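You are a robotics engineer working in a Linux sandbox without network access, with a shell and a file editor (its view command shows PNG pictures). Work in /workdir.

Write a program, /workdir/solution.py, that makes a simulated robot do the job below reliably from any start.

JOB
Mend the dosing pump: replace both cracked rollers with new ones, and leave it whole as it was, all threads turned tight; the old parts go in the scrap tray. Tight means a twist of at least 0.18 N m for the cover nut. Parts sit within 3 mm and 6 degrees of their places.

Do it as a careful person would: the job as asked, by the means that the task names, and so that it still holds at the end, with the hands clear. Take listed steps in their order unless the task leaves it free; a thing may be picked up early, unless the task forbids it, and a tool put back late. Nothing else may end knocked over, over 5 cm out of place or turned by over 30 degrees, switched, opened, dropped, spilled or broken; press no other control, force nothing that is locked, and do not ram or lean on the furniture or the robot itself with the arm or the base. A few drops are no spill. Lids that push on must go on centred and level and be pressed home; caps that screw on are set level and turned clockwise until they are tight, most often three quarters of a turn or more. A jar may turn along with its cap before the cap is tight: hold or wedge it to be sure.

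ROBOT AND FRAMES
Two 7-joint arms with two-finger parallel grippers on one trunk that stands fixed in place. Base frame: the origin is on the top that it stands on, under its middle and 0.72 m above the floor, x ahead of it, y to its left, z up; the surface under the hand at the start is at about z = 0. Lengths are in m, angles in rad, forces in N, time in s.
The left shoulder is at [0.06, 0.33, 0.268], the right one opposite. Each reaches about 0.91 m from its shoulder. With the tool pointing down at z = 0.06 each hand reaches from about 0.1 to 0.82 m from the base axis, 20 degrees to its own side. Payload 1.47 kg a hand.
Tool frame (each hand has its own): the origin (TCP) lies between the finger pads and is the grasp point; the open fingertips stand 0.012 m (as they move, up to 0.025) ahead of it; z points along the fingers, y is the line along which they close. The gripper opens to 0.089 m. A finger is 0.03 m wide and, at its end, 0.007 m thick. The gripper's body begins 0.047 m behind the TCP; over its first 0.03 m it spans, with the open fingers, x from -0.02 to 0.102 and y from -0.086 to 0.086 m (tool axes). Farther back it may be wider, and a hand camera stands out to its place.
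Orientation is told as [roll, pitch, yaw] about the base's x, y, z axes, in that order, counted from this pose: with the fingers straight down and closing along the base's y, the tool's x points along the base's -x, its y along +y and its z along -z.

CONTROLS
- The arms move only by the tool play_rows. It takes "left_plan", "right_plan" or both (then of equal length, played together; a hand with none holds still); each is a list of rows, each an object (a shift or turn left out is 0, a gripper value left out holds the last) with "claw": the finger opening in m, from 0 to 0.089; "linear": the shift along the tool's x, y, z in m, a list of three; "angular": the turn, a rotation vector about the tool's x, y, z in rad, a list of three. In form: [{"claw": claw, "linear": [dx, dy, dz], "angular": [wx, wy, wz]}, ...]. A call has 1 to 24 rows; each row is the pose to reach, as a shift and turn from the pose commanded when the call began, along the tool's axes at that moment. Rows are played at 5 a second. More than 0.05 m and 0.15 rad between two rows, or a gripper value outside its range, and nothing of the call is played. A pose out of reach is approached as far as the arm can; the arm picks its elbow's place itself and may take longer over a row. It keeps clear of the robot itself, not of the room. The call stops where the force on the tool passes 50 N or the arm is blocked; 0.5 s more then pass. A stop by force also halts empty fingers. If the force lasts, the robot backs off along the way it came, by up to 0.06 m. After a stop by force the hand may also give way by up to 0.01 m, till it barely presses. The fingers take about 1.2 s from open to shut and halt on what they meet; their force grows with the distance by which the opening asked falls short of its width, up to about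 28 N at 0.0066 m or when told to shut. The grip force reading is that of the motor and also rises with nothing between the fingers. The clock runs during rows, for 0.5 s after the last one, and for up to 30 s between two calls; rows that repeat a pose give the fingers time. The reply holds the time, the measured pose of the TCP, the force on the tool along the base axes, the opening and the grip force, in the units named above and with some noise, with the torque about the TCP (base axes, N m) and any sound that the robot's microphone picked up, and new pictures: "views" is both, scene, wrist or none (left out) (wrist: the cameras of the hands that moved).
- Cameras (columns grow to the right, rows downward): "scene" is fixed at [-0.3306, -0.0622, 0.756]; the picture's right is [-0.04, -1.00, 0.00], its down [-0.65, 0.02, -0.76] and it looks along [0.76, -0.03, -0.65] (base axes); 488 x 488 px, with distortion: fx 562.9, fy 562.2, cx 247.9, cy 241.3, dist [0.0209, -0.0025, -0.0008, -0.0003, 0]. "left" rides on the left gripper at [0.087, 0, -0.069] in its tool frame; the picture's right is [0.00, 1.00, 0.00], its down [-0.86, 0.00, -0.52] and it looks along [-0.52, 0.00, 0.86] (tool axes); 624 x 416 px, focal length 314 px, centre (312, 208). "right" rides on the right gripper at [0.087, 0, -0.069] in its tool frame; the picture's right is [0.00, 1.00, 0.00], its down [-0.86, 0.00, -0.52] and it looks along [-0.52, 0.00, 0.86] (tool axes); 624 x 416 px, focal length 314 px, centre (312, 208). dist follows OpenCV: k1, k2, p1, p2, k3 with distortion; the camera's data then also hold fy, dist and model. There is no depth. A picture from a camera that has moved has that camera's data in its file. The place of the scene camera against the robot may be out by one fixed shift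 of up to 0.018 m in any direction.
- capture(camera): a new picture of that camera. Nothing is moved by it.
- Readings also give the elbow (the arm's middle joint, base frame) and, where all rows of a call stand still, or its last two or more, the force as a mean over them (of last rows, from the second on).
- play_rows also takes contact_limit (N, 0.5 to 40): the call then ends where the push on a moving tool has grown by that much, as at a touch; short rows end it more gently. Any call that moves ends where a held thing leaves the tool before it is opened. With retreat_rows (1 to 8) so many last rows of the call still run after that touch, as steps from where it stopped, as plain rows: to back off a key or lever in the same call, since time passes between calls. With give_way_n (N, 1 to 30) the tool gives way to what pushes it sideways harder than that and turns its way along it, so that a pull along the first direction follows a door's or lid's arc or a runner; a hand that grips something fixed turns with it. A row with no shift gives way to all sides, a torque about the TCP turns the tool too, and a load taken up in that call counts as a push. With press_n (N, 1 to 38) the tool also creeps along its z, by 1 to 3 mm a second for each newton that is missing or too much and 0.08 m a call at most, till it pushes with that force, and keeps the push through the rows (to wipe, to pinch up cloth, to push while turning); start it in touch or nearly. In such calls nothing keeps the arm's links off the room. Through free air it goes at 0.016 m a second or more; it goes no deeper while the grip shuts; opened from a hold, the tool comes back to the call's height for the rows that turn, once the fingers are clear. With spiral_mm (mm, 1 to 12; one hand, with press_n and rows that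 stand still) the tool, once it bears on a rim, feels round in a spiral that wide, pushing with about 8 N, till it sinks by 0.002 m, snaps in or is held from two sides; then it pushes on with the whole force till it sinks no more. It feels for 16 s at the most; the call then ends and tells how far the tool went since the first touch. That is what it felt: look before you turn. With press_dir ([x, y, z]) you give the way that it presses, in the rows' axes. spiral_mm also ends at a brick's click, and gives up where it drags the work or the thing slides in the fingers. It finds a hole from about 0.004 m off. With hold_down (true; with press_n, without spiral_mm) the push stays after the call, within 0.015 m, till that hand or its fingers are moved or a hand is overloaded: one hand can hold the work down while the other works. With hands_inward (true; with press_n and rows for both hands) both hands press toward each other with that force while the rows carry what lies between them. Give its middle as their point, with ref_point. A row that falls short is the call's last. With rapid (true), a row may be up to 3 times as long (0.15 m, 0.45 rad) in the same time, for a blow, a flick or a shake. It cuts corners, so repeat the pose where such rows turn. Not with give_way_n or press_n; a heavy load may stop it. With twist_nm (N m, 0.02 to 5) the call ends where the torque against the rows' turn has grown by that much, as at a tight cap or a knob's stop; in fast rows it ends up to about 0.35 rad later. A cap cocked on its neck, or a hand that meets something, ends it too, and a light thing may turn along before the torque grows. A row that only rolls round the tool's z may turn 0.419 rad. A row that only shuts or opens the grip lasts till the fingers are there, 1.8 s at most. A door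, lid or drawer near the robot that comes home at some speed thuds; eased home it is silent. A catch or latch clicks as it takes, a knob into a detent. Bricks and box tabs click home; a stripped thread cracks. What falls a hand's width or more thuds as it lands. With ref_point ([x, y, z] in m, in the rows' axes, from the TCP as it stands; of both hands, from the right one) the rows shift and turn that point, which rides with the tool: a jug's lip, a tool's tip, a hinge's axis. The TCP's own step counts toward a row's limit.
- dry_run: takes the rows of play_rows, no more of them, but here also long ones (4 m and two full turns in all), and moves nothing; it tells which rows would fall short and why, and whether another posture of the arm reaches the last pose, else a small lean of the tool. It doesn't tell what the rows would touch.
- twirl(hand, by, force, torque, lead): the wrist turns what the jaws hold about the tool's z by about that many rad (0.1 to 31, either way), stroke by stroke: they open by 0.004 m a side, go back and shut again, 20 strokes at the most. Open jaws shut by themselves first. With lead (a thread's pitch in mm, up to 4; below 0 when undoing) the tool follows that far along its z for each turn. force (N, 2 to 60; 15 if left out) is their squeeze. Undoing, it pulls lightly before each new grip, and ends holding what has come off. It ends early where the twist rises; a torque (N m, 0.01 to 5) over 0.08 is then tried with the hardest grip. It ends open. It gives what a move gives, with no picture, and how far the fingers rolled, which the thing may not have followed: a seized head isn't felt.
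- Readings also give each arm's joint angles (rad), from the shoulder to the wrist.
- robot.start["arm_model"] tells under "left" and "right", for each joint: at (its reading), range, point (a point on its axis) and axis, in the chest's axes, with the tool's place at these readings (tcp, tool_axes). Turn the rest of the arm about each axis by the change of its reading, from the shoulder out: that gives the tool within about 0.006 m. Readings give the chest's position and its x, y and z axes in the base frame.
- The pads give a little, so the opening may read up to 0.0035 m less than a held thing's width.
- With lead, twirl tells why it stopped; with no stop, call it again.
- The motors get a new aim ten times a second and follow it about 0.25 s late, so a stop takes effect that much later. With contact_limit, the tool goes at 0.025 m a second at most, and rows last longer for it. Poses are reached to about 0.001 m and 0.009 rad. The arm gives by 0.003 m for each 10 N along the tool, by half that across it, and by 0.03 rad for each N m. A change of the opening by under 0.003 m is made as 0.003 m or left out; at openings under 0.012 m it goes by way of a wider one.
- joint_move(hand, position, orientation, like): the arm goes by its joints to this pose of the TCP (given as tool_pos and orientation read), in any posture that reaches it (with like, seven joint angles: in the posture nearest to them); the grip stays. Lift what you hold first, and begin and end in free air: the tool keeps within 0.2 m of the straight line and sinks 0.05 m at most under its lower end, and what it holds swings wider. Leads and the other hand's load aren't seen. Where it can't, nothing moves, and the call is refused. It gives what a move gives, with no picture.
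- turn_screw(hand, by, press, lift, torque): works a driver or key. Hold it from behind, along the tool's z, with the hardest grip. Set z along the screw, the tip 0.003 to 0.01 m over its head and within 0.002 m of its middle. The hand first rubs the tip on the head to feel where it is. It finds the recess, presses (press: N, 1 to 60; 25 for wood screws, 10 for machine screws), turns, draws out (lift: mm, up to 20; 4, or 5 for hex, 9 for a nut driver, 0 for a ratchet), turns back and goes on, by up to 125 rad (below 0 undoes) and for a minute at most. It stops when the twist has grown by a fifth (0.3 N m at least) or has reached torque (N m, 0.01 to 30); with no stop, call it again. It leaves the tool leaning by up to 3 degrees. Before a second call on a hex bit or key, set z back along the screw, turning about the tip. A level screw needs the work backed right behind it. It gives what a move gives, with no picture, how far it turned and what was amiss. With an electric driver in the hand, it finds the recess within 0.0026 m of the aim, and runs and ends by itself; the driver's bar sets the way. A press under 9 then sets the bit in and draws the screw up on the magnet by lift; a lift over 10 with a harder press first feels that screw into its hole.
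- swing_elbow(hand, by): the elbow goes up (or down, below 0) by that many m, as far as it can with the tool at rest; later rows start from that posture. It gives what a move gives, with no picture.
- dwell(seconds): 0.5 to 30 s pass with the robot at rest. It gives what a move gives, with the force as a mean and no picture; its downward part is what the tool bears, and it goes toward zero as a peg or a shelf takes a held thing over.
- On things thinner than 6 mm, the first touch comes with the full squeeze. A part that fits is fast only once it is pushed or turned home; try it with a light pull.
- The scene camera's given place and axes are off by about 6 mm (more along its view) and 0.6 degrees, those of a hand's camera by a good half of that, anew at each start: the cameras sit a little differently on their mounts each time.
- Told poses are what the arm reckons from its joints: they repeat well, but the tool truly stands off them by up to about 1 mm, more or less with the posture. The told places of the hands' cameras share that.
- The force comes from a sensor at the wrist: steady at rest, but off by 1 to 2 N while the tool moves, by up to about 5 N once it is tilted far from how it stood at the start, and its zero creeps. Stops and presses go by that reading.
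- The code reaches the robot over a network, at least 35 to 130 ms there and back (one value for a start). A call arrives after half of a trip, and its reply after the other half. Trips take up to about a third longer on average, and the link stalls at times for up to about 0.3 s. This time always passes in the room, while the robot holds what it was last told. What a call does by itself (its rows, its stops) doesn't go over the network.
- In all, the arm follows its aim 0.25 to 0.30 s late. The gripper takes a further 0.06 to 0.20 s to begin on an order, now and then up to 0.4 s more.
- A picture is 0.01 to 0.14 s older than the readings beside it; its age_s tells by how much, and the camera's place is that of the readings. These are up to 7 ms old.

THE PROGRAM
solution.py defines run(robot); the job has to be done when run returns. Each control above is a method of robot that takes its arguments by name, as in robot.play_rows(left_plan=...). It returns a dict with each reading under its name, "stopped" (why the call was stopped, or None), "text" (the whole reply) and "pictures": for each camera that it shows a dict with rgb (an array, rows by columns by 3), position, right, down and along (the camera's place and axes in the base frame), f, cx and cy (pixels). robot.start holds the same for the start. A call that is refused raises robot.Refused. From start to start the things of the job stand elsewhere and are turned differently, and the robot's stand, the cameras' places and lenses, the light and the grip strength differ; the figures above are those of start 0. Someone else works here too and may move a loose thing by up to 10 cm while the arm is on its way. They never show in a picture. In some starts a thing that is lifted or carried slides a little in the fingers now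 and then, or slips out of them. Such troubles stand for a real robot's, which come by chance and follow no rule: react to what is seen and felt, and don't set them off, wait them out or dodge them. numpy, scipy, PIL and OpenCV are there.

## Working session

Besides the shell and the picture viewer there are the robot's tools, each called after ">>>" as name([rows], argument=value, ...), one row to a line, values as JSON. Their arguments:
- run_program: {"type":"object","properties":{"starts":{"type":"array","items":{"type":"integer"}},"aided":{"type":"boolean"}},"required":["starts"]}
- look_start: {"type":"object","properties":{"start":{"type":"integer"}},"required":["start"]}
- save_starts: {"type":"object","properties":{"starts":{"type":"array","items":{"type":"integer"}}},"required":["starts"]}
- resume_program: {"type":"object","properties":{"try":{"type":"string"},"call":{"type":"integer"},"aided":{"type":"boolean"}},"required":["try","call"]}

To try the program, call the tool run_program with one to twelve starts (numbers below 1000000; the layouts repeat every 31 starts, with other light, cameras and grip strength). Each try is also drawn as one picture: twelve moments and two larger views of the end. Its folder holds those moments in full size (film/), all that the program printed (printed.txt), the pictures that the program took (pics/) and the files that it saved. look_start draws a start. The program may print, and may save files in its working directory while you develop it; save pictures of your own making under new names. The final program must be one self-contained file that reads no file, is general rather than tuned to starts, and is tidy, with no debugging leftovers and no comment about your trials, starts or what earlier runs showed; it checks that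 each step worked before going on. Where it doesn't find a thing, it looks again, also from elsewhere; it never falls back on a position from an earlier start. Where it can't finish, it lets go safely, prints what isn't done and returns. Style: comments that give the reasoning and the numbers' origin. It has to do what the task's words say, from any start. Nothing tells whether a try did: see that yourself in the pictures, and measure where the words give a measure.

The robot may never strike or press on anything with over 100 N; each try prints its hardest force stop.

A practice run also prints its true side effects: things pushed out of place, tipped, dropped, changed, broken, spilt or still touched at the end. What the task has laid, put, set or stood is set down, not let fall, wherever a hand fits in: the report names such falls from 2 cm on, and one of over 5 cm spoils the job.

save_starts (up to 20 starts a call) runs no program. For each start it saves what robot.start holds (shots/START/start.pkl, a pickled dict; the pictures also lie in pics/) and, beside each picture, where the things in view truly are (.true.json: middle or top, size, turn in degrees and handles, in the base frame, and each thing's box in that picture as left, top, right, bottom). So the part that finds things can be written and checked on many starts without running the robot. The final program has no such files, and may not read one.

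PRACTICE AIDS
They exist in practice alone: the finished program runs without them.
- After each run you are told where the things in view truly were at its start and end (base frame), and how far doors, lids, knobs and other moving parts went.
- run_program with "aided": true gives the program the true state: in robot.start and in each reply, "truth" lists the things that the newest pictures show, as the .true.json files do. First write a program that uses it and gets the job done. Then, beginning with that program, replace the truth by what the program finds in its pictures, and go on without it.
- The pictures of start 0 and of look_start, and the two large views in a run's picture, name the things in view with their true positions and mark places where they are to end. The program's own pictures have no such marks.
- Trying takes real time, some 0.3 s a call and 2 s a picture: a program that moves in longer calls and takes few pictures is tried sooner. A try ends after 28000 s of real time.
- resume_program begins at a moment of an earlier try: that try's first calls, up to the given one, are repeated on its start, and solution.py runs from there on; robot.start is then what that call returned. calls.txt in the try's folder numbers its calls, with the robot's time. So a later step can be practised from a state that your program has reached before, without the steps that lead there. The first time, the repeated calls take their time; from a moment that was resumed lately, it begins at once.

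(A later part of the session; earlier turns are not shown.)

```bash
cd /workdir && cat dev/flow.py
```

```text
# ---------------------------------------------------------------- the hand among the things

HOVER = 0.045  # from this far short of a grip the camera sees the part clear of the fingers
LEAD = 0.001  # the pitch of the studs' thread
THREAD = 0.006  # how far a nut screws down from where it first sits on its stud
HUB = np.array([0.27, 0.0, 0.3])  # in front of the trunk either hand has room to turn
OVER_LOOSE = COVER.tall + MAT + TIP + 0.01  # from this height of the TCP up, the fingers pass over every loose thing


def heading(axes):
    return np.arctan2(axes[1, 0], axes[0, 0])


class Part:
    """A thing of the job. `seat` is its place in the pump.

    `where` is "pump", "bench" (standing on it), "astray" (known to lie anyhow else), "lost", "hand" or "tray".
    """

    def __init__(self, name, kind, top, yaw, where, seat=None, rise=0.0):
        self.name, self.kind, self.top, self.yaw, self.where = name, kind, np.array(top, float), yaw, where
        self.seat, self.seat_yaw = seat, yaw
        self.rise = rise  # how far it must rise from its seat to be 8 mm clear of its pin, shaft or stud
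        # Of the last grip: the opening, its top's place and its axes in the tool frame, the hand's lean (pitch, roll)
        # that has it most nearly upright, its heading less the hand's at that lean, whether the grip suits the pump,
        # and whether the part lay overturned before.
        self.width, self.offset, self.held_axes = kind.width, np.zeros(3), UPRIGHT
        self.lean, self.turn, self.true_grip, self.overturned = (0.0, 0.0), 0.0, False, False
        self.floor = None  # the height that it stands on, known while it is where the hand put it
        self.spot = None  # the room kept for it on the bench
        self.lie, self.in_vain = None, []  # how a search last found it, and where the fingers then did not
        self.defeats = 0  # how often a hand has found no room for a grip on it since it was last held
        self.missed = False  # whether a look from over the grip has failed to show it since it was last moved

    def stand(self, top, yaw):
        if not self.kind.round:  # its ends look alike; it has turned the lesser way
            self.yaw += wrap(2 * (yaw - self.yaw)) / 2
        self.top, self.where = top, "bench"

    @property
    def place(self):
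        return self.lie.middle if self.where == "astray" else self.top

    def lose(self):
        """Neither camera nor fingers have found it where it was thought to be."""
        if self.where == "astray":
            self.in_vain.append(self.lie.middle)
        self.where, self.missed = "lost", True

    def note_grip(self, pose, width):
        """Works out how the part sits in fingers that have closed on it at this pose."""
        kind, axes = self.kind, turned(self.yaw)
        if self.where == "astray":  # of two like ends the top is the one that the hand can better turn upward
            lies = (self.lie, self.lie.upside_down())[:len(kind.ways_up)]
            lie = min(lies, key=lambda lie: best_lean(pose.axes.T @ lie.axes[:, 2])[1])
            self.top, axes = lie.points(np.zeros(3), kind), lie.axes
        self.width, self.offset, self.held_axes = width, pose.axes.T @ (self.top - pose.place), pose.axes.T @ axes
        self.offset[1] = self.held_axes[1, 2] * kind.height / 2  # the jaws centre it
        self.lean = (0.0, 0.0) if kind is OLD_ROLLER else best_lean(self.held_axes[:, 2])[0]  # scrap need not stand
        self.turn = heading(Pose(None, 0.0, *self.lean).axes @ self.held_axes)
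        self.true_grip = self.where != "astray" and np.hypot(*self.lean) < 0.1
        self.where, self.in_vain, self.defeats, self.overturned = "hand", [], 0, axes[2, 2] < np.cos(0.5)

    def held_points(self):
        return self.offset + self.kind.skin @ self.held_axes.T

    def solids(self):
        """What of the part a hand has to keep clear of."""
        kind = self.kind
        if self.where in ("hand", "lost"):
            return []
        if self.where == "astray":
            points = self.lie.points(kind.skin, kind)
            centre, size, angle = cv2.minAreaRect((points[:, :2] * 1000).astype(np.float32))
            return [Solid(at(np.array(centre) / 1000, points[:, 2].max()), np.radians(angle), np.array(size) / 2000)]
        if kind is TRAY:  # four walls, 3 mm thick
            axes, (a, b) = turned(self.yaw), kind.half
            return [Solid(self.top + axes @ [x, y, 0], self.yaw, half) for s in (-1, 1)
                    for x, y, half in ((s * (a - 0.002), 0, (0.002, b)), (0, s * (b - 0.002), (a, 0.002)))]
        solids = [Solid(self.top, self.yaw, kind.half, kind.radius if kind.round else 0)]
        return solids + ([Solid(self.top - [0, 0, kind.height], self.yaw, kind.base)] if kind.base else [])


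# The leans (pitch, roll) at which neither camera nor palm touches the bench before the fingers do.
LEANS = [(pitch / 20, roll / 20) for pitch in range(-13, 21) for roll in range(-10, 11)]
UP_AT_LEAN = np.array([Pose(None, 0.0, *lean).axes[2] for lean in LEANS])


def best_lean(up):
    """The lean that has this direction of the tool frame most nearly upward, and the angle that is left."""
    best = np.argmax(UP_AT_LEAN @ up)
    return LEANS[best], np.arccos(min(UP_AT_LEAN[best] @ up, 1))


def grip_pose(kind, top, yaw, pitch=0.0, shift=0.0):
    """The pose that grips a standing part `shift` off the fingers' middle; None if under 5 mm of it is held.

    The fingertips go to their usual depth, or less deep if a leaning finger's corner would touch the bench.
    """
    depth = min(TIP - kind.hold, kind.tall - 0.015 * abs(np.sin(pitch)) - 0.0015)
    if depth - shift * np.tan(pitch) < 0.005:
        return None
    return Pose(top + at(shift * unit(yaw), -depth), yaw, pitch).backed(TIP)


def any_grips(kind, lie):
    """Grips on a part that lies anyhow, as (width, [(pose, cost), ...]). The cheapest let a lean of the hand stand it up."""
    floor = lie.floor(kind)
    turns, grips = [(spin, 0) for spin in range(0, 360, 15 if kind.round else 90)], {}
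    if not kind.base:
        turns, tips, shifts = turns + [(0, 90), (0, -90)], range(0, 360, 10), (0, -0.007, 0.007)
    elif lie.tilt < 0.8:  # the cover's handle is best taken square to its plate
        tips, shifts = [0], (0, -0.007, 0.007)
    else:  # on its side, it is taken by its ends with the fingers' corners
        tips, shifts = range(-50, 51, 10), (-0.011, -0.007, 0.007, 0.011)
    for (spin, sideways), tip in product(turns, tips):
        tool = Rot.from_euler("yxz", [tip, sideways, spin], degrees=True).as_matrix() @ UPRIGHT  # in the part's frame
        lean = Pose.of(None, lie.axes @ tool)
        width = round(np.ptp(kind.shape @ tool[:, 1]), 3)
        if not (-0.65 <= lean.pitch <= 1.0 and abs(lean.roll) <= 0.5 and width < 0.065):
            continue
        release, left = min((best_lean(way * tool[2]) for way in kind.ways_up), key=lambda found: found[1])
        up, hand = Pose(None, 0.0, *release).axes[2], hand_points(width + 0.018)
        body = (kind.skin + [0, 0, kind.height / 2]) @ tool
        for shift, depth in product(shifts, (0.008, 0.005, 0.002, -0.002)):
            middle = np.array([shift, 0, TIP - depth])  # the part's, in the tool frame
            if kind.base and Solid((0, 0, -kind.height / 2), 0, kind.base).distance((hand - middle) @ tool.T).min() < 0.002:
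                continue
            pose, bite = lean.moved_to(lie.middle - lean.axes @ middle), depth + abs(tool[2, 2]) * kind.height / 2
            if bite > 0.004 and (pose.place[2] + hand @ lean.axes[2]).min() > floor + 0.0012:
                # Let go up to 0.25 rad off the upright, or a few mm high, it still comes to stand.
                fall = max(((middle + body) @ up).min() - (hand @ up).min(), 0)
                cost = 0.06 * max(left - 0.25, 0) + 0.5 * fall + 0.3 * (abs(shift) + abs(width - kind.width))
                grips.setdefault(width, []).append((pose, cost - 2 * min(bite, 0.01)))
    return sorted(grips.items(), key=lambda item: min(cost for _, cost in item[1]))


class Hand:
    """The working hand with its camera, and what it knows of the things round it."""

    def __init__(self, robot):
        self.robot, self.arm, self.other = robot, Arm(robot, "left"), Arm(robot, "right")
        self.pump = self.map = self.held = None
        self.way_back = []  # the stops of the last long way's last leg, backward
        self.parts, self.felt = [], []  # the latter: solids for what the hand has met unforeseen
        self.feet = [Foot(self.arm.shoulder), Foot(self.other.shoulder)]
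        self.trunk = self.feet + [Solid((0, 0, 0.6), 0, (0.05, 0.05), 0.05)]  # the latter is the mast between them

    def look(self):
        arm, pose = self.arm, self.arm.pose
        picture = self.robot.capture(camera=arm.side)["pictures"][arm.side]
        if arm.gains is None:
            arm.gains = white_balance(picture)
        return View(picture, arm.gains, arm.mount, [pose.place + body @ pose.axes.T for body in finger_bodies(arm.width)])

    def solids(self, skip=None):
        pump = self.pump
        pieces = Pump.PIECES if pump else []
        fixed = [Solid(pump.point(side, v, top), pump.yaw, half) for u, v, *half, top in pieces for side in {u, -u}]
        fixed += [foot.flange for foot in self.feet]
        return fixed + self.felt + [solid for part in self.parts if part is not skip for solid in part.solids()]

    def outside(self, opening):
        """Points on the hand and on its load, in the tool frame."""
        return np.vstack([hand_points(opening)] + ([self.held.held_points()] if self.held else []))

    def room(self, poses, outside, skip=None):
        """For each pose: how far, up to 4 cm, these points of the tool stay from known things, unknown things and the trunk."""
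        points = np.array([pose.place + outside @ pose.axes.T for pose in poses])
        lowest = points[..., 2].min(0)
        return [np.min([thing.distance(points[:, lowest < thing.height + 0.04]).min(1, initial=0.04) for thing in things]
                       + [np.full(len(poses), 0.04)], axis=0)
                for things in (self.solids(skip), [self.map] if self.map else [], self.trunk)]

    def elbow_room(self, elbow):
        """How much nearer to the wall the elbow, which stands out 0.1 m round its joint, may come from this place."""
        return self.pump.from_wall(elbow) - min(0.1, self.pump.from_wall(self.arm.shoulder)) if self.pump else 1.0

    def ease(self, poses):
        """For each pose: whether the arm may get there (a dry run has the last word), and how easily."""
        arm = self.arm
        wrists = np.abs([arm.wrist_for(pose) for pose in poses])
        stretch = np.array([np.linalg.norm(arm.within_reach(pose).place - pose.place) for pose in poses])
        # The robot keeps the flange 0.12 m from the other shoulder's axis; nearer than 0.2 m to its own, it lays the elbow down.
        flanges, rears = (np.array([[np.linalg.norm(pose.backed(back).place[:2] - shoulder) for pose in poses]
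                                    for shoulder in (arm.shoulder, self.other.shoulder)]) for back in (0.12, 0.3))
        own, foreign = flanges
        trapped = np.maximum(np.minimum(flanges, 0.26) - rears, 0).sum(0)  # a wrist that leans under a shoulder cannot rise
        # Wrist and camera stand out 0.11 m from the fingers' line.
        wall = self.pump.from_wall(np.array([[pose.place, pose.backed(0.25).place] for pose in poses])).min(1)
        leans = np.array([np.hypot(pose.pitch, pose.roll) for pose in poses])
        postures = np.array([arm.posture_for(pose) for pose in poses])
        bends, elbows = postures[:, 0], postures[:, 1:]
        return ((wall > 0.11) & (self.elbow_room(elbows) > 0.02) & (stretch < 0.012) & (own > 0.16) & (foreign > 0.1),
                0.4 * np.minimum(own, 0.23) + 1.5 * np.minimum(own, 0.205) + 0.4 * np.minimum(foreign, 0.14)
                - stretch - 0.02 * leans - 0.04 * np.maximum(0.1 - bends, 0) - 0.3 * trapped
                - 0.0005 * wrists - 0.03 * np.maximum(wrists - 2.4, 0))

    def map_slack(self, part):
        """The map errs on the safe side by 2 cm, and by more where a part is seen to lie in what it takes for a thing."""
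        return 0.02 - (min(self.map.distance(at(part.place, 0)), 0) if part and part is not self.held else 0)

    def ranked(self, choices, opening, part=None, least=0.0015):
        """Of (pose, cost) pairs at a part the poses that touch nothing: first the roomy, upright and easy to reach."""
        choices = [(pose, cost) for pose, cost in choices if pose]
        if not choices:
            return []
        poses, costs = zip(*choices)
        (known, unknown, trunk), (possible, score) = self.room(poses, self.outside(opening), part), self.ease(poses)
        score += (np.minimum(known, 0.015) + 0.5 * np.minimum(unknown, 0.035) + 0.3 * np.minimum(trunk, 0.02)
                  + np.minimum(trunk, 0.003))
        possible &= (known > least) & (unknown > -self.map_slack(part)) & (trunk > -0.008)
        return [poses[k] for k in np.argsort(np.array(costs) - score) if possible[k]]

    def margins(self, part, poses, width, opening):
        """For grips on a part that lies anyhow: the least of the room round the hand, the play and the pads' overlap."""
        kind, lie, hand = part.kind, part.lie, hand_points(opening)
        spine = lie.middle + np.linspace(-1, 1, 13)[:, None] * (lie.axes @ kind.spine)
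        local = np.array([(spine - pose.place) @ pose.axes for pose in poses])
        overlap = np.minimum(TIP - local[..., 2], 0.015 - np.abs(local[..., 0])).max(1)
        play = (opening - width) / 2 - np.abs(local[..., 1].mean(1))
        over_floor = np.array([pose.place[2] + (hand @ pose.axes[2]).min() for pose in poses]) - lie.floor(kind)
        known, unknown, trunk = self.room(poses, hand, part)
        least = np.min([overlap, play, known, unknown + self.map_slack(part), over_floor + 0.001, trunk], axis=0)
        return np.where(self.ease(poses)[0], least, -1)

    def tight_grips(self, part, poses, width, opening, least):
        """Grips with at least that margin, the roomiest first, made from these by small changes that gain room."""
        lie, dice = part.lie, np.random.default_rng(0)

        def changed(pose, size):
            spin, tip, *shift = size * dice.normal(0, [0.2 * part.kind.round, 0.2, 0.005, 0.003, 0.005])
            turn = (Rot.from_rotvec(spin * lie.axes[:, 2]) * Rot.from_rotvec(tip * pose.axes[:, 1])).as_matrix()
            return Pose.of(lie.middle + turn @ (pose.place - lie.middle + pose.axes @ shift), turn @ pose.axes)

        poses = [changed(poses[k], 0.5) for k in dice.integers(len(poses), size=800)]
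        margins = self.margins(part, poses, width, opening)
        for size, kept in zip(np.geomspace(0.8, 0.1, 18), np.geomspace(100, 15, 18).astype(int)):
            broods = [[poses[k]] + [changed(poses[k], size) for _ in range(300 // kept)] for k in np.argsort(-margins)[:kept]]
< truncated lines 242-898 >
...  finally:
            self.empty_hand()
            self.change_hands()

    def next_step(self, part):
        """The step from wherever the part is toward having it in the fingers or, from there, upright on the bench."""
        return {"pump": self.unscrew if part.kind is NUT else self.take_out, "bench": self.seize, "astray": self.seize,
                "lost": self.search, "hand": self.lay_aside}[part.where]

    def advance(self, part):
        step = self.next_step(part)
        try:
            step(part)
        except NoWay:
            if step != self.seize:
                raise
            self.fetch(part)

    def set_down(self, pose, where):
        """Lowers the held part from over the pose until it stands, and lets go."""
        part = self.held
        # The pose is for the bench itself. On the mat the part stands 3 mm sooner, and it may have slid by 12 mm either way.
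        self.lower(pose.moved_to(pose.place - [0, 0, 0.016]), 3, 0.021)
        short = self.arm.pose.place[2] - pose.place[2]
        if not -0.015 < short < 0.018:
            self.felt.append(Solid(at(pose.place, max(short, 0.01)), 0, (0.015, 0.015)))
            self.back_off(0.03)
            raise Blocked("the %s does not come to stand where it should" % part.name)
        self.let_go(where)

    def standing_pose(self, place, yaw):
        """The pose that has the held part as upright as it can be, with it or a finger touching down at that place."""
        part = self.held
        pose = Pose(place, yaw, *part.lean)
        middle = pose.axes @ (part.offset - part.held_axes[:, 2] * part.kind.tall / 2)
        return pose.moved_to(place - at(middle, (self.outside(self.arm.width) @ pose.axes[2]).min()))

    def set_down_at(self, places, opening, back):
        """Goes to `back` short of the best of these (place, yaw, cost) for the held part, and returns that pose."""
        poses = [(self.standing_pose(place, yaw), cost) for place, yaw, cost in places]
        choices = [(pose, cost + 0.001 * abs(self.arm.wrist_for(pose) - self.arm.wrist)) for pose, cost in poses]
        return self.approach(self.ranked(choices, opening, self.held), back)

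    def lay_aside(self, part):
        """Stands the held part on a free spot of the bench."""
        places = [(spot, yaw, 0.05 * cost) for spot, along, cost in self.free_spots(part)
                  for yaw in (np.radians(range(0, 360, 20)) if part.kind.round else along - part.turn + np.array([0, np.pi]))]
        if not places:
            raise Failure("there is no room on the bench for the " + part.name)
        self.set_down(self.set_down_at(places, self.arm.width + 0.016, 0.025), "bench")
        felt = part.top[2] - part.kind.tall  # the floor's height, if the part has sat in the fingers as was thought
        sure = part.true_grip and -0.002 < felt < MAT + 0.002
        part.floor = MAT * (felt > MAT / 2) if sure else self.map.look_up(self.map.floor, part.top)
        part.top[2] = part.kind.tall + part.floor
        if part.overturned:  # stood up, it may have toppled again or be upside down
            part.where = "lost"

    def empty_hand(self):
        """Lays down what the hand still holds: on a free spot or, failing that, on whatever is right under it."""
        try:
            if self.held:
                self.lay_aside(self.held)
        except (Failure, self.robot.Refused):
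            if self.held:
                self.lower(self.arm.aimed.at_height(0.02), 3)
                self.let_go("lost")

    def scrap(self, part):
        """Sets an old roller down in the tray, whose floor is 4 mm thick."""
        tray, tolerance = self.tray, 0.006
        for _ in range(4):
            places = [(tray.top + turned(tray.yaw) @ [x, y, 0.004 - TRAY.tall], yaw, 0.01 * np.hypot(x, y))
                      for x in np.linspace(-0.045, 0.045, 5) for y in np.linspace(-0.03, 0.03, 3)
                      for yaw in np.radians(range(0, 360, 30))]
            pose = self.set_down_at(places, self.arm.width + 0.013, 0.11)
            top, seen = tray.top, settle(self.look(), TRAY, tray.top, tray.yaw, (8, 4, 3))
            if seen.share > 0.45 and np.linalg.norm(seen.top - top) < tolerance:
                self.go([pose.backed(0.035)])
                self.set_down(pose, "tray")
                return self.check_scrapped(part)
            self.find_tray()
            # From close by, the label on its wall can pass for its outline; the picture from above is the surer one.
            tolerance = 0.02 if np.linalg.norm(tray.top - top) < 0.004 else 0.006
        raise Failure("the scrap tray is never where it was last seen")

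    def in_tray(self, part):
        tray = self.tray
        return Solid(tray.top, tray.yaw, TRAY.half).beside(part.place) < 0 and part.place[2] < tray.top[2] + 0.005

    def check_scrapped(self, part):
        """Makes sure, if need be from other sides, that the roller has stayed in the tray."""
        if not self.shows(part, part.top, part.yaw):
            self.search(part)
            if not self.in_tray(part):
                raise Failure("the %s is not in the scrap tray" % part.name)
            part.top, part.where = at(part.place, 0.031), "tray"

    # -------- putting in

    def check_grip(self, part):
        """A part that has slid in the fingers would miss its pin; in a true grip it is seen within 1.5 mm."""
        pose = self.arm.pose
        top = pose.place + pose.axes @ part.offset
        seen = settle(self.look(), part.kind, top, pose.yaw + part.turn, (12, 6, 3))
        if seen.share > 0.6 and np.linalg.norm(seen.top - top) > 0.0035:
            raise Failure("the %s has slid in the fingers" % part.name)

    def put_in(self, part):
        """Lowers the held part onto its pins, shaft or studs, down to its seat; a nut to where its thread begins."""
        lift = THREAD * (part.kind is NUT)
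        pose = self.approach(self.seat_poses(part, lift), part.rise)
        self.check_grip(part)
        self.arm.heard = ""
        short = self.lower(pose.backed(-0.002), 4, 0.005) - 0.002
        for _ in range(2):
            if short > 0.0025:  # it stands on a tip; the chamfers lead in from 1.5 mm, a spiral from 4 mm
                self.arm.press(6, 5, spiral_mm=4)
                self.check_load()
                short = self.arm.pose.place[2] - pose.place[2]
        # On a tip a part stands 6 mm high or more; in its seat it may seem 3 mm high if the mat was misjudged.
        if short > 0.0045 or (part.kind is CAP and not self.snap()):
            self.go([pose.backed(part.rise)], step=0.005)
            raise Failure("the %s does not go home" % part.name)
        self.let_go("pump")
        self.check_seat(part, lift)

    def snap(self):
        """Presses ever harder until the snap is heard."""
        for force in (12, 18, 24):
            self.arm.press(force, 8)
            self.check_load()
            if "snap" in self.arm.heard:
                return True
        return False

    def check_seat(self, part, lift=0.0):
        """Makes sure, if need be from other sides, that the part has stayed where it was let go."""
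        part.top, part.yaw = part.seat + [0, 0, lift], part.seat_yaw
        if not self.shows(part, part.top, part.yaw):
            self.search(part)
            if part.where != "pump":
                raise Failure("the %s is not in its seat" % part.name)

    # -------- the nuts

    def reach_for(self, nut):
        """Takes the open fingers to a nut on its stud. Returns the wrist's angles at the clockwise and the other end."""
        self.lower_round(nut, self.approach(self.seat_poses(nut, nut.top[2] - nut.seat[2]), HOVER, NUT.width + 0.012))
        ends = [self.arm.wrist - self.arm.free_roll(way) for way in (1, -1)]
        if ends[1] - ends[0] < 1.0:
            raise Failure("the hand has no room to turn at the nut")
        return ends

    def regrip(self, nut, wrist):
        """Opens by 4 mm a side, rolls back to that wrist angle and shuts again."""
        if self.held:
            self.held, nut.where = None, "pump"
            self.arm.grip(NUT.width + 0.008)
        self.arm.roll(self.arm.wrist - wrist)
        self.close_on(nut)

    def screw(self, nut, angle, **options):
        nut.top[2] -= self.arm.roll(angle, LEAD, **options) * LEAD / (2 * np.pi)

    def unscrew(self, nut):
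        """Turns the nut off stroke by stroke; once it has risen by the thread's length, a light pull tells if it is free."""
        clockwise, anticlockwise = self.reach_for(nut)
        for _ in range(80):
            self.regrip(nut, clockwise)
            self.screw(nut, self.arm.wrist - anticlockwise)
            risen = nut.top[2] - nut.seat[2]
            if risen > THREAD + 0.0002:
                here = self.arm.aimed
                if not self.back_off(0.004, step=0.001, contact_limit=5):
                    self.back_off(nut.rise, step=0.005)
                    return
                self.go([here])
            if risen > 2 * THREAD:
                break
        self.let_go("pump")
        nut.top = nut.seat + [0, 0, THREAD / 2]
        raise Failure("the nut does not come off")

    def wind_up(self, nut, end, zero, twists):
        """Turns on in steps, noting the twist after each, until the nut is tight, the stroke ends or nothing bears.

        Tight is the 0.18 N m asked for and three times a reading's noise, thrice over. The pads let the nut
        slip at 0.3 to 0.45 N m, so with a weak grip ten steps of slipping over 0.23 N m have to do.
        """
        idle = 0
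        for _ in range(int((self.arm.wrist - end) / 0.15)):
            self.screw(nut, 0.15)
            twists.append(self.arm.read("ft_torque")[2] - zero)
            over = lambda least: sum(twist > least for twist in twists)
            if over(0.28) >= 3 or (over(0.23) >= 3 and over(0.15) >= 10):
                return True
            idle = 0 if twists[-1] > 0.1 else idle + 1
            if idle > 7:
                break
        return False

    def tighten(self, nut):
        """Runs the nut down in quick strokes until it bears, and then winds it up against the wrist's torque reading."""
        clockwise, anticlockwise = self.reach_for(nut)
        zero, twists = np.mean([self.robot.dwell(seconds=0.5)[self.arm.side + "_ft_torque"][2] for _ in range(3)]), []
        for _ in range(80):
            self.regrip(nut, anticlockwise)
            bears = max(twists[-3:], default=0) > 0.1
            if not bears:
                self.screw(nut, self.arm.wrist - clockwise, twist_nm=0.1)
            if (bears or self.arm.reply["stopped"]) and self.wind_up(nut, clockwise, zero, twists):
                self.let_go("pump")
                return self.check_seat(nut)
            if nut.top[2] < nut.seat[2] - 0.002:
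                break
        self.let_go("pump")
        nut.top = nut.seat + [0, 0, THREAD / 2]
        raise Failure("the nut turns without getting tight")

    # -------- whole steps

    def remove(self, part):
        """Brings a part from its seat, or from wherever it has got to, onto the bench."""
        for _ in range(14):
            self.advance(part)
            if part.where == "bench":
                return
        raise Failure("the %s cannot be laid away" % part.name)

    def discard(self, part):
        """Brings an old roller from its pin, or from wherever it has got to, into the scrap tray."""
        for _ in range(14):
            if part.where == "hand":
                return self.scrap(part)
            try:
                self.advance(part)
            except NoWay:  # one that has fallen into a corner of the tray may as well stay there
                if not self.in_tray(part):
                    raise
                part.top, part.where = at(part.place, 0.031), "tray"
                return None
        raise Failure("the %s cannot be gripped" % part.name)

    def fit(self, part):
        """Brings a part into its seat. One that lay askew is first stood on the bench and gripped anew from above."""
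        for _ in range(14):
            if part.where == "hand" and part.true_grip:
                part.true_grip = False  # if this fails, the next try begins with a new grip
                self.put_in(part)
                return self.tighten(part) if part.kind is NUT else None
            self.advance(part)
        raise Failure("the %s cannot be gripped from above" % part.name)

    def attempt(self, step, *arguments):
        """Does a step, and again from the state that it was left in if it fails."""
        mishaps = (Failure, self.robot.Refused, ValueError, cv2.error)  # the last two: a fit with nothing to fit to
        for left in range(6, -1, -1):
            try:
                return step(*arguments)
            except mishaps as why:
                if not left:
                    raise
                print("Trying again:", why)
                if isinstance(why, Blocked):
                    with suppress(*mishaps):
                        self.review()

    def prepare(self):
        """Finds and measures the things, and returns the job's steps in their order.

        The left hand, which starts over the work, does the job unless a nut lies beyond its reach.
        """
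        side = self.arm.aim[1]
        self.attempt(self.find_pump, [(0.25, side), (0.25, side - 0.15), (0.4, side - 0.1), (0.3, side + 0.2), (0.5, side + 0.1)])
        if max(np.linalg.norm(top[:2] - self.arm.shoulder) for _, top, _ in self.pump.marks()) > 0.69:
            self.change_hands()
            self.main_arm = self.arm
            self.attempt(self.find_pump, [self.pump.point(u, v, 0) for u, v in ((-0.03, -0.02), (0.05, 0), (-0.1, 0.05))])
        else:
            self.attempt(self.park, self.other)
        self.attempt(self.measure_pump)
        self.list_parts()
        self.attempt(self.survey)
        return ([(self.remove, part) for part in self.nuts + [self.cover, self.cap, self.bar]]
                + [(self.discard, part) for part in self.old_rollers]
                + [(self.fit, part) for part in self.new_rollers + [self.bar, self.cap, self.cover] + self.nuts])

    def leave(self):
        self.empty_hand()
        self.withdraw()


def run(robot):
    """Does the steps in their order; if one cannot be done, tells what is left. The hand ends empty and clear."""
    mechanic, steps = Mechanic(robot), None
    try:
        steps = mechanic.prepare()
        while steps:
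            mechanic.attempt(*steps[0])
            del steps[0]
        print("The pump is mended.")
    except Exception as why:  # whatever it was, the hand must not be left holding a part
        print("Stopped:", why)
        print("Not done:", ", ".join("%s %s" % (step.__name__, part.name) for step, part in steps) if steps else "the whole job")
    try:
        mechanic.leave()
    except Exception as why:
        print("The hand could not be taken clear:", why)
```

```bash
cd /workdir && cat dev/side.py && cat t49.py && cat t51.py && cat t_lib.py && cat lg.sh && cat build.sh
```

```text
GUARD_N,GUARD_S=1400,2200
ROUNDS=3
_remove=Mechanic.remove
def _stage(self,part):
    """puts the standing cover on its side"""
    top,yaw=part.top.copy(),part.yaw
    mid=top-[0,0,0.008]; A=turned(yaw); tries=[]
    for k in range(60):
        spin=_RND.choice((90,270)); tip=_RND.choice((35,45)); psi=_RND.uniform(0,2*np.pi)
        tool=Rot.from_euler('yxz',[tip,0,spin],degrees=True).as_matrix()@UPRIGHT
        for shift in (-0.011,0.011):
            m=np.array([shift,0,TIP-0.002])
            if ((hand_points(0.073)-m)@tool.T)[:,2][:40].size and Solid((0,0,-.008),0,COVER.base).distance((hand_points(0.073)-m)@tool.T).min()>0.002: break
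        else: continue
        g=Pose.of(mid-A@tool@m,A@tool)
        ends=[]
        for s in (1,-1):
            B=Rot.from_euler('xz',[s*1.19,psi]).as_matrix()
            e=Pose.of(at(mid,0.0765)+0.015*at(B[:2,2],0)-B@tool@m,B@tool)
            if -0.65<e.pitch<1.0: ends.append(e)
        if not ends or not self.ranked([(g,0)],0.073,part) or not self.ranked([(ends[0],0)],0.073,part): continue
        try:
            self.approach([g],HOVER,0.073)
            if not self.arm.trial([ends[0].at_height(0.2),ends[0]])[0]: continue
        except NoWay: continue
        part.lie,part.where=Lie(mid,A),'astray'
        self.lift_out(part,g,0.055)
        e=ends[0]
        self.approach([e.at_height(e.place[2]+0.03)],0)
        self.lower(e.at_height(e.place[2]-0.005),3,0.021)
        self.let_go('lost'); print('STAGED heading',round(np.degrees(heading(e.axes[:,2:]))),'pitch',round(e.pitch,2))
        return True
    print('NOT STAGED')
def remove(self,part):
    _remove(self,part)
    if part.kind is COVER and not getattr(self,'staged',0):
        self.staged=1
        for k in range(ROUNDS):
            try:
                self.pick_up(part); self.lay_aside(part)
                _stage(self,part)
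            except Failure as e: print('staging failed',e)
            n=_S['n']; self.attempt(_remove,self,part); print('RIGHTED in',_S['n']-n,_true(part))
        if _START%2: raise _Abort()
Mechanic.remove=remove
Mechanic.tighten=lambda self,nut:None
exec(open('t_lib.py').read())
ims=[]
for run,ns,mid in (('053_start363',(386,389,392),(268,-86,76)),('056_start398',(302,305,308),(391,207,77)),('056_start398',(330,333,336),(346,215,84))):
    pump,V=run_views(run)
    views=[V[n] for n in ns]; ex=Examination(views,COVER); mid=np.array(mid)/1000
    res=[]
    for tilt in (0,np.pi/2,1.19,-1.19):
        rough=[ex.fitted(ex.nestled(Lie(mid,Rot.from_euler('xz',(tilt,yaw)).as_matrix())),(12,7)) for yaw in np.arange(8)*np.pi/8]
        r=max(rough,key=lambda l:l.merit); f=ex.top_up(ex.fitted(r,(6,3,3)))
        print(run,'start',round(tilt,2),'rough',round(r.merit,2),round(np.degrees(r.tilt)),'fine',round(f.merit,2),round(np.degrees(f.tilt)),(f.middle*1000).round(1),f.axes[:,2].round(2))
        res.append(f)
    f=max(res,key=lambda l:l.merit)
    for v in views:
        im=bgr(v); draw(im,v,f.points(COVER.shape,COVER)); draw(im,v,f.points(block(.063,.074,.003,0)-[0,0,.016],COVER),(0,255,0)); ims.append(crop(im,v,f.middle,110,2))
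mont(ims,'v/a.png',3,0.8)
exec(open('t_lib.py').read())
ims=[]
for run,ns,mid in (('060_start405',(181,184,187),(339,448,74)),('060_start413',(178,181,184),(328,199,72))):
    pump,V=run_views(run)
    views=[V[n] for n in ns]; ex=Examination(views,COVER); mid=np.array(mid)/1000
    res=[]
    for tilt in (0,1.19,-1.19):
        rough=[ex.fitted(ex.nestled(Lie(mid,Rot.from_euler('xz',(tilt,yaw)).as_matrix())),(12,7)) for yaw in np.arange(8)*np.pi/8]
        r=max(rough,key=lambda l:l.merit); f=ex.top_up(ex.fitted(r,(6,3,3)))
        print(run,'start',round(tilt,2),'rough',round(r.merit,2),round(np.degrees(r.tilt)),'fine',round(f.merit,2),round(ex.filled(f),2),round(np.degrees(f.tilt)),(f.middle*1000).round(1),f.axes[:,2].round(2))
        res.append(f)
    f=max(res,key=lambda l:l.merit)
    for v in views:
        im=bgr(v); draw(im,v,f.points(COVER.shape,COVER)); ims.append(crop(im,v,f.middle,85,2))
mont(ims,'v/a.png',3,1)
import sys,pickle,os,glob,json
import numpy as np
src=''.join(open(f'dev/{n}.py').read() for n in ['head','motion','vision','parts','astray','bench'] if os.path.exists(f'dev/{n}.py'))
exec(src)
from show import P
from mont import mont
def bgr(v): return cv2.cvtColor(np.clip(v.rgb,0,255).astype(np.uint8),cv2.COLOR_RGB2BGR)
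def draw(im,v,pts,col=(0,255,255)):
    h=cv2.convexHull((v.project(pts)*16).astype(np.int32)); cv2.polylines(im,[h],True,col,1,cv2.LINE_AA,4)
def load_pic(f):
    d=json.load(open(f[:-4]+'.json')); d['rgb']=cv2.cvtColor(cv2.imread(f),cv2.COLOR_BGR2RGB); return d
def run_meta(run):
    L=open('runs/%s/log.txt'%run).read().split('\n')
    l=[x for x in L if 'measure_pump ->' in x][0]
    t=eval(l.split('->')[1].replace('np.float64',''))
    return Pump(np.array(t[0])/1000,t[1]),np.array(t[5]),np.array(t[7],np.float32),t[8]
def run_views(run):
    """all captures of a run as {log call number: View}; v.tag = step in the log"""
    pump,mount,gains,side=run_meta(run)
    L=[];tag=''
    for x in open('runs/%s/log.txt'%run):
        if '   pic {' in x: L.append((int(x[1:].split()[0]),json.loads(x.split('pic ')[1]),tag))
        elif x.startswith('[') and x.split('] ')[1][0]!=' ': tag=x.split('] ')[1].strip()
    fs=[f for f in sorted(glob.glob('runs/%s/pics/*.png'%run),key=lambda f:int(f.split('/')[-1].split('_')[0])) if '/000_' not in f]
    assert len(fs)==len(L),(len(fs),len(L))
    out={}
    for f,(n,l,tag) in zip(fs,L):
        ax=Pose(None,*l['o'][::-1]).axes; d=load_pic(f); own=side in f
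        v=View(d,gains if own else white_balance(d),mount*own,[np.array(l['p'])+b@ax.T for b in finger_bodies(l['w'])]); v.pos,v.tool,v.w,v.tag,v.own,v.yaw=np.array(l['p']),ax,l['w'],tag,own,l['o'][2]; out[n]=v
    return pump,out
def crop(im,v,p,half=70,k=3):
    c=v.project(np.array(p)).round().astype(int); im=cv2.copyMakeBorder(im,half,half,half,half,0); c=np.clip(c,0,[623,415])
    return cv2.resize(im[c[1]:c[1]+2*half,c[0]:c[0]+2*half],None,fx=k,fy=k,interpolation=cv2.INTER_CUBIC)
#!/bin/bash
grep -v "pic {" runs/$1/log.txt | awk '/ dry /{n++; if(n>2) next} !/ dry /{n=0} 1' | cut -c1-200
#!/bin/bash
# build.sh [clean] [extra.py]
cd /workdir
if [ "$1" = clean ]; then cat dev/{head,motion,vision,parts,astray,bench,flow}.py > solution.py
else cat dev/{head,motion,vision,parts,astray,bench,flow}.py $1 dev/debug.py > solution.py; fi
python3 -c "exec(open('solution.py').read())" && wc -l solution.py
```

```bash
cd /workdir && sed -n 240,560p dev/flow.py
```

```text
        for size, kept in zip(np.geomspace(0.8, 0.1, 18), np.geomspace(100, 15, 18).astype(int)):
            broods = [[poses[k]] + [changed(poses[k], size) for _ in range(300 // kept)] for k in np.argsort(-margins)[:kept]]
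            margins = self.margins(part, sum(broods, []), width, opening).reshape(kept, -1)
            poses, margins = [brood[k] for brood, k in zip(broods, margins.argmax(1))], margins.max(1)
        return [poses[k] for k in np.argsort(-margins) if margins[k] > least]

    def level_leg(self, start, end, least, outside):
        """The stops of a level way between two poses, at the lowest height from `least` up that leaves 2 cm of room."""
        arm = self.arm
        if np.linalg.norm((end.place - start.place)[:2]) > 0.06:  # a loose thing may have been moved into the way
            least = max(least, OVER_LOOSE)
        for height in least + np.arange(0, 0.4, 0.015):
            first, last = (arm.within_reach(pose.at_height(height)) for pose in (start, end))
            poses = arm.path([first, last], 0.015, 0.15)[len(arm.path([first], 0.015, 0.15)) - 1:]
            if np.min(self.room(poses, outside)[:2]) > 0.02:
                return [first, first, last, last]  # the arm lags and would cut a corner, so each is given twice
        return None

    def routes(self, goal):
        """Ways to a pose as lists of stops: up, across and down."""
        arm, here = self.arm, self.arm.aimed
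        outside = self.outside(arm.width)[::3]
        wrists = (np.clip(arm.wrist, -WRIST_END, WRIST_END), arm.wrist_for(goal))
        # A way round leads farther from the trunk, where the hand has room to turn; out of a corner it leads back as it came.
        middle = (here.place + goal.place) / 2
        detours = [[], [arm.with_wrist(middle + [0.07, 0, 0], np.mean(wrists))], [here.moved_to(HUB), goal.moved_to(HUB)]]
        detours += [self.way_back[-1:]] if self.way_back else []
        detours += [[arm.with_wrist(place, wrist) for wrist in wrists] for place in (HUB, middle + [0.14, 0, 0])]
        for detour in detours:
            if self.pump and any(self.pump.from_wall(pose.place) < 0.15 for pose in detour):
                continue
            ends, least = [here] + detour + [goal], [here.place[2]] + [0.06] * len(detour) + [goal.place[2]]
            legs = [self.level_leg(ends[k], ends[k + 1], max(least[k:k + 2]), outside) for k in range(len(ends) - 1)]
            if all(legs):
                yield sum(legs, []) + [goal]

    def ways(self, poses, back):
        """(pose, stops) for the ways to `back` short of these poses that pass a dry run."""
        poses = sorted(poses, key=self.arm.setbacks)
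        sample = poses[:15] + poses[15::1 + len(poses) // 40]  # the best are much alike
        # A pose that the first way does not end at is most likely out of reach; only the best get a second chance.
        for chosen, patient, trials in ((sample, False, 80), (poses[:3], True, 18)):
            for pose in chosen:
                for stops in self.routes(pose.backed(back)) if trials > 0 else []:
                    trials -= 1
                    all_the_way, gets_there = self.arm.trial(stops + [pose])
                    if all_the_way:
                        yield pose, stops
                    if all_the_way or not (gets_there or patient):
                        break

    def travel(self, stops):
        """Follows a route, and feels its way on the last of it, where a loose thing may have been moved to.

        The elbow drifts by up to 15 mm a row, so near the wall the calls are short and it is raised between them.
        """
        arm, goal, stopped = self.arm, stops[-1], None
        high = goal.at_height(np.clip(OVER_LOOSE, goal.place[2], max(stops[-2].place[2], goal.place[2])))
        poses = arm.path(stops[:-1] + [high], 0.035, 0.14)
        while poses and not stopped:
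            if self.elbow_room(arm.read("elbow")) < 0.06:
                arm.raise_elbow()
            count = int(np.clip(self.elbow_room(arm.read("elbow")) / 0.015, 3, 24))
            stopped, poses = arm.play(poses[:count]), poses[count:]
            self.check_load()
        if stopped or (high.place[2] > goal.place[2] and self.go([goal], step=0.005, contact_limit=10)):
            raise Blocked("the %s arm was stopped on its way" % arm.side)

    def find_way(self, poses, back):
        for pose, stops in self.ways(poses, back):
            with suppress(NoWay):  # if the dry run has passed by a hair, the next pose gets its ways from here
                self.travel(stops)
                if np.linalg.norm(stops[-4].place - stops[-3].place) > 0.05:
                    self.way_back = stops[:-5:-1]
                return pose
        raise NoWay("the %s arm has no way there" % self.arm.side)

    def approach(self, poses, back, opening=None):
        """Goes to `back` short of the first of these poses that the arm can get to, and returns that pose."""
        arm = self.arm
        if not poses:
            raise NoWay("there is no room for the %s hand" % arm.side)
        if opening and abs(opening - arm.width) > 0.002:  # a dry run reckons with the opening as it is
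            arm.grip(opening)
        arm.mend_posture()
        if arm.flipped or abs(arm.joints[2]) > 1.2:  # it has had no room to right itself; the elbow would sweep the bench
            with suppress(NoWay):
                self.go_to_hub()
        try:
            return self.find_way(poses, back)
        except NoWay:
            if abs(arm.joints[2]) < 0.4 and self.can_rise():
                raise
        self.go_to_hub()
        return self.find_way(poses, back)

    def can_rise(self):
        here = self.arm.aimed
        return self.arm.trial([self.arm.within_reach(here.at_height(max(here.place[2], HUB[2])))])[0]

    def go_to_hub(self):
        """Takes the hand into the open, where the elbow has room to rise. From under a shoulder it backs out as it came."""
        arm = self.arm
        hubs = [arm.with_wrist(HUB, wrist) for wrist in (0, 1.5, -1.5)]
        if not self.can_rise():
            with suppress(NoWay):
                self.back_off(0.1, contact_limit=15)
        try:
            self.find_way(hubs + [arm.aimed.at_height(HUB[2])], 0)
        except NoWay:
            self.go(self.way_back, contact_limit=15)
            self.find_way(hubs, 0)
        finally:
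            arm.mend_posture(0)

    def withdraw(self):
        """Takes the hand up, clear of the work."""
        arm = self.arm
        self.approach([arm.within_reach(arm.aimed.at_height(max(arm.aim[2], HUB[2]))), arm.with_wrist(HUB, 0)], 0)

    def go(self, stops, **options):
        stopped = self.arm.follow(stops, **options)
        self.check_load()
        return stopped

    def check_load(self):
        """The jaws are told to shut, so they close in when the part is gone."""
        part = self.held
        if part and self.arm.width < part.width - 0.005:
            self.held, part.where, part.missed = None, "lost", False
            part.top, part.yaw = at(self.arm.aim, part.kind.tall), self.arm.pose.yaw + part.turn
            raise Failure("the %s slipped out of the fingers" % part.name)

    def lower(self, pose, force, slack=0.004):
        """Goes to the pose until something is touched; returns how far short of it the hand is."""
        for limit in (force, force + 2):  # the reading swings by 2 N in motion, so an early stop is tried once more
            stopped = self.go([pose], step=0.005, contact_limit=limit)
            short = (pose.place - self.arm.pose.place) @ pose.axes[:, 2]
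            if not stopped or short < slack:
                break
        return short

    def back_off(self, distance, **options):
        return self.go([self.arm.aimed.backed(distance)], **options)

    def lower_round(self, part, pose, force=4):
        """Takes the open fingers down on both sides of a part."""
        if self.lower(pose, force) > 0.004:
            self.back_off(HOVER, step=0.015)
            if part.where != "pump":
                part.lose()
            raise Blocked("something is in the way of the fingers at the " + part.name)

    def close_on(self, part, width=None):
        """Shuts the fingers, and makes sure by their opening that it is the part they hold."""
        width = width or part.kind.width
        closed = self.arm.grip(0)
        if abs(closed - width) > 0.0035:  # the pads give by that much
            self.arm.grip(max(closed, width) + 0.012)
            self.back_off(HOVER, step=0.015)
            part.lose()
            raise Failure("the fingers closed to %.1f mm, which is not the %s" % (closed * 1000, part.name))
        part.note_grip(self.arm.pose, width)
        self.held = part

    def let_go(self, where):
        part, pose = self.held, self.arm.pose
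        self.held, part.where, part.missed = None, where, False
        part.top, part.yaw = pose.place + pose.axes @ part.offset, pose.yaw + part.turn
        self.arm.grip(part.width + 0.013)
        with suppress(NoWay):  # a leaning hand may have the trunk behind it; the next way begins upward
            self.back_off(HOVER, step=0.015)

    def park(self, arm):
        """Takes a hand far from the line of the mat, but neither it nor its elbow toward the wall."""
        pump = self.pump
        lane = np.array([pump.point(u, 0, 0)[:2] for u in np.arange(-0.4, 0.11, 0.05)])

        def cost(place):
            elbow = place - 0.42 * unit(arm.bearing(place))  # at this height it stands that far back from the hand
            too_near = (0.13 - pump.from_wall(place), min(0.1, pump.from_wall(arm.shoulder)) - pump.from_wall(elbow))
            return 9 * np.maximum(too_near, 0).sum() - np.linalg.norm(lane - place, axis=1).min()

        places = sorted((arm.shoulder + reach * unit(angle)
                         for reach, angle in product((0.26, 0.32, 0.38), np.radians(range(-45, 46, 10)))), key=cost)
        # The right shoulder bulges toward the work unless it is flipped; that swing needs room behind.
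        flip = arm.side == "right" and pump.local(arm.shoulder)[1] < 0.1
        for place in places[:4]:
            with suppress(Failure, self.robot.Refused):
                arm.mend_posture()
                arm.follow([arm.within_reach(Pose(at(arm.aim, 0.43), arm.aimed.yaw)),
                            arm.with_wrist(at(place, 0.43), np.clip(arm.wrist, -2.2, 2.2))], step=0.045)
                if flip:
                    arm.repose(at(place, 0.43), flipped=True)
                if not flip or arm.flipped:
                    break
        if np.linalg.norm(lane - arm.aim[:2], axis=1).min() < 0.2:  # the two hands would meet over the mat
            raise Failure("the %s arm cannot be put out of the way" % arm.side)

    def change_hands(self):
        with suppress(NoWay):
            self.go_to_hub()
        self.park(self.arm)
        self.arm, self.other, self.way_back = self.other, self.arm, []
        self.arm.mend_posture()


# ---------------------------------------------------------------- getting to know the bench

def ring_merit(kind, seen):
    """A white roller's shaded side has the grey of the bench, so one that stands there is better known by its ring."""
    return 0.45 + seen.share if kind is NEW_ROLLER else 0.0


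class Surveyor(Hand):
    """Finds the things of the job, and finds them again."""

    def __init__(self, robot):
        super().__init__(robot)
        self.tray = None
        self.views = []
        self.main_arm = self.arm

    def look_down_on(self, place, height=0.36):
        """A picture from nearly straight over a place, or from as near to that as trunk and reach let the hand come."""
        arm, pump = self.arm, self.pump
        if pump and pump.from_wall(place) < 0.2:  # the leaning wrist needs that much
            place = pump.point(pump.local(place)[0], Pump.WALL - 0.2, 0)
        away = np.array([max(place[0], 0.23), place[1]]) - arm.shoulder
        place = at(arm.shoulder + away * max(0.28 / np.linalg.norm(away), 1), height)
        poses = [arm.within_reach(Pose(place, yaw, 0.45)) for yaw in (0, 0.5, -0.5, 1.0, np.pi)]
        self.approach([pose for pose in poses if abs(arm.wrist_for(pose)) < 3.0], 0, None if self.held else 0.04)
        return self.look()

    def look_closely(self, part, place):
        """Up to three close pictures of a place, from sides at least 0.5 rad apart and with nothing in front of it."""
        # The place comes to lie a little over the picture's middle, clear of the fingers.
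        camera, sight = np.array([0.087, 0, -0.069]), np.array([-0.42, 0, 0.907])
        views, sides = [], []
        for _ in range(3):
            choices = []
            for yaw, pitch, extra in product(np.radians(range(0, 360, 20)), (0, 0.45, 0.9), (0, 0.07)):
                pose, distance = Pose(place, yaw, pitch), 0.17 + part.kind.radius + extra
                side = -pose.axes @ sight
                if all(side @ other < np.cos(0.5) for other in sides):
                    hidden = self.clearance(place + np.arange(0.02, 0.2, 0.01)[:, None] * side, part).min() < 0.005
                    pose = pose.moved_to(place - pose.axes @ camera + distance * side)
                    choices.append((pose, 0.1 * extra + 0.02 * hidden + 0.001 * abs(self.arm.wrist_for(pose) - self.arm.wrist)))
            try:
                sides.append(-self.approach(self.ranked(choices, 0.04, least=0.012), 0, 0.04).axes @ sight)
            except NoWay:
                break
            views.append(self.look())
        return views

    def looks(self, places, height=0.36):
        """Pictures from over those of the places that the hand can get to, one by one."""
        for place in places:
            try:
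                yield self.look_down_on(place, height)
            except NoWay:
                continue

    def find_pump(self, lookouts):
        """Looks down on one place after another until a picture shows the pump and which way it faces."""
        self.go([Pose(at(self.arm.aim, max(self.arm.aim[2], 0.38)), self.arm.aimed.yaw)])
        self.views = []
        for view in self.looks(lookouts, 0.38):
            self.views.append(view)
            pump = spot_pump(view)
            facing = pump.facing(self.views) if pump else 0
            if abs(facing) > 0.3:
                self.pump = Pump(pump.place, pump.yaw + np.pi * (facing < 0))
                return
        raise Failure("the pump is not to be seen")

    def measure_pump(self):
        """Looks at the pump closely from opposite sides, which gives its place and the camera's true mount."""
        views, aside = [], at(unit(self.other.bearing(self.pump.place)), 0)
        for turns in ((1, 0.5, 1.5), (-1, -0.5, -1.5), (0, 2), (2, 0)):
            poses = [Pose(self.pump.point(0, 0, 0.19) + shift * aside, self.pump.yaw + turn * np.pi / 2)
                     for shift in (0, 0.04) for turn in turns]
            try:
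                self.approach([pose for pose in poses if abs(self.arm.wrist_for(pose)) < WRIST_END], 0, 0.045)
            except NoWay:
                continue
            views.append(self.look())
            if len(views) >= 2:
                pump, mount, share = fit_pump(views, self.pump, np.zeros(6), 1.0, (20, 10, 5, 3, 3))
                if share > 0.55:
                    self.pump, self.arm.mount = Pump(pump.place, pump.yaw + np.pi * (pump.facing(views) < 0)), mount
                    return
        raise Failure("the pump's place could not be measured")

    def list_parts(self):
        """The closed pump's parts, at the heights of this model."""
        pump = self.pump

        def part(name, kind, u, v, top, rise, turn=0.0):
            self.parts.append(Part(name, kind, pump.point(u, v, top), pump.yaw + turn, "pump", pump.point(u, v, top), rise))
            return self.parts[-1]

        self.nuts = [part("nut", NUT, side * Pump.STUD, 0, 0.127, 0.020) for side in (-1, 1)]
        self.cover = part("cover", COVER, 0, 0, 0.125, 0.082, np.pi / 2)
        self.cap = part("rotor cap", CAP, 0, Pump.ROTOR, 0.101, 0.020)
        self.bar = part("rotor bar", BAR, 0, Pump.ROTOR, 0.087, 0.027)
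        self.old_rollers = [part("cracked roller", OLD_ROLLER, side * Pump.PIN, Pump.ROTOR, 0.077, 0.041) for side in (-1, 1)]

    def loose(self, views, kind, skip=None):
        """Sightings on the bench, best first, that are neither a known thing, nor print, nor twice the same."""
        taken = [solid for solid in self.solids(skip) if solid.top[2] > 0.04] + self.trunk
        taken += [solid for part in self.parts if part is not skip and part.kind is kind for solid in part.solids()]
        found = []
        for seen in sorted((seen for view in views for seen in sightings(view, kind, skip and skip.floor)),
                           key=lambda seen: -seen.share):
            if (all(solid.beside(seen.top) > 0.002 for solid in taken)
                    and all(np.linalg.norm(seen.top - other.top) > max(0.015, kind.radius) for other in found)
                    and (self.map is None or self.map.look_up(self.map.in_clutter, seen.top) < 0.025)):
                found.append(seen)
        return found
```

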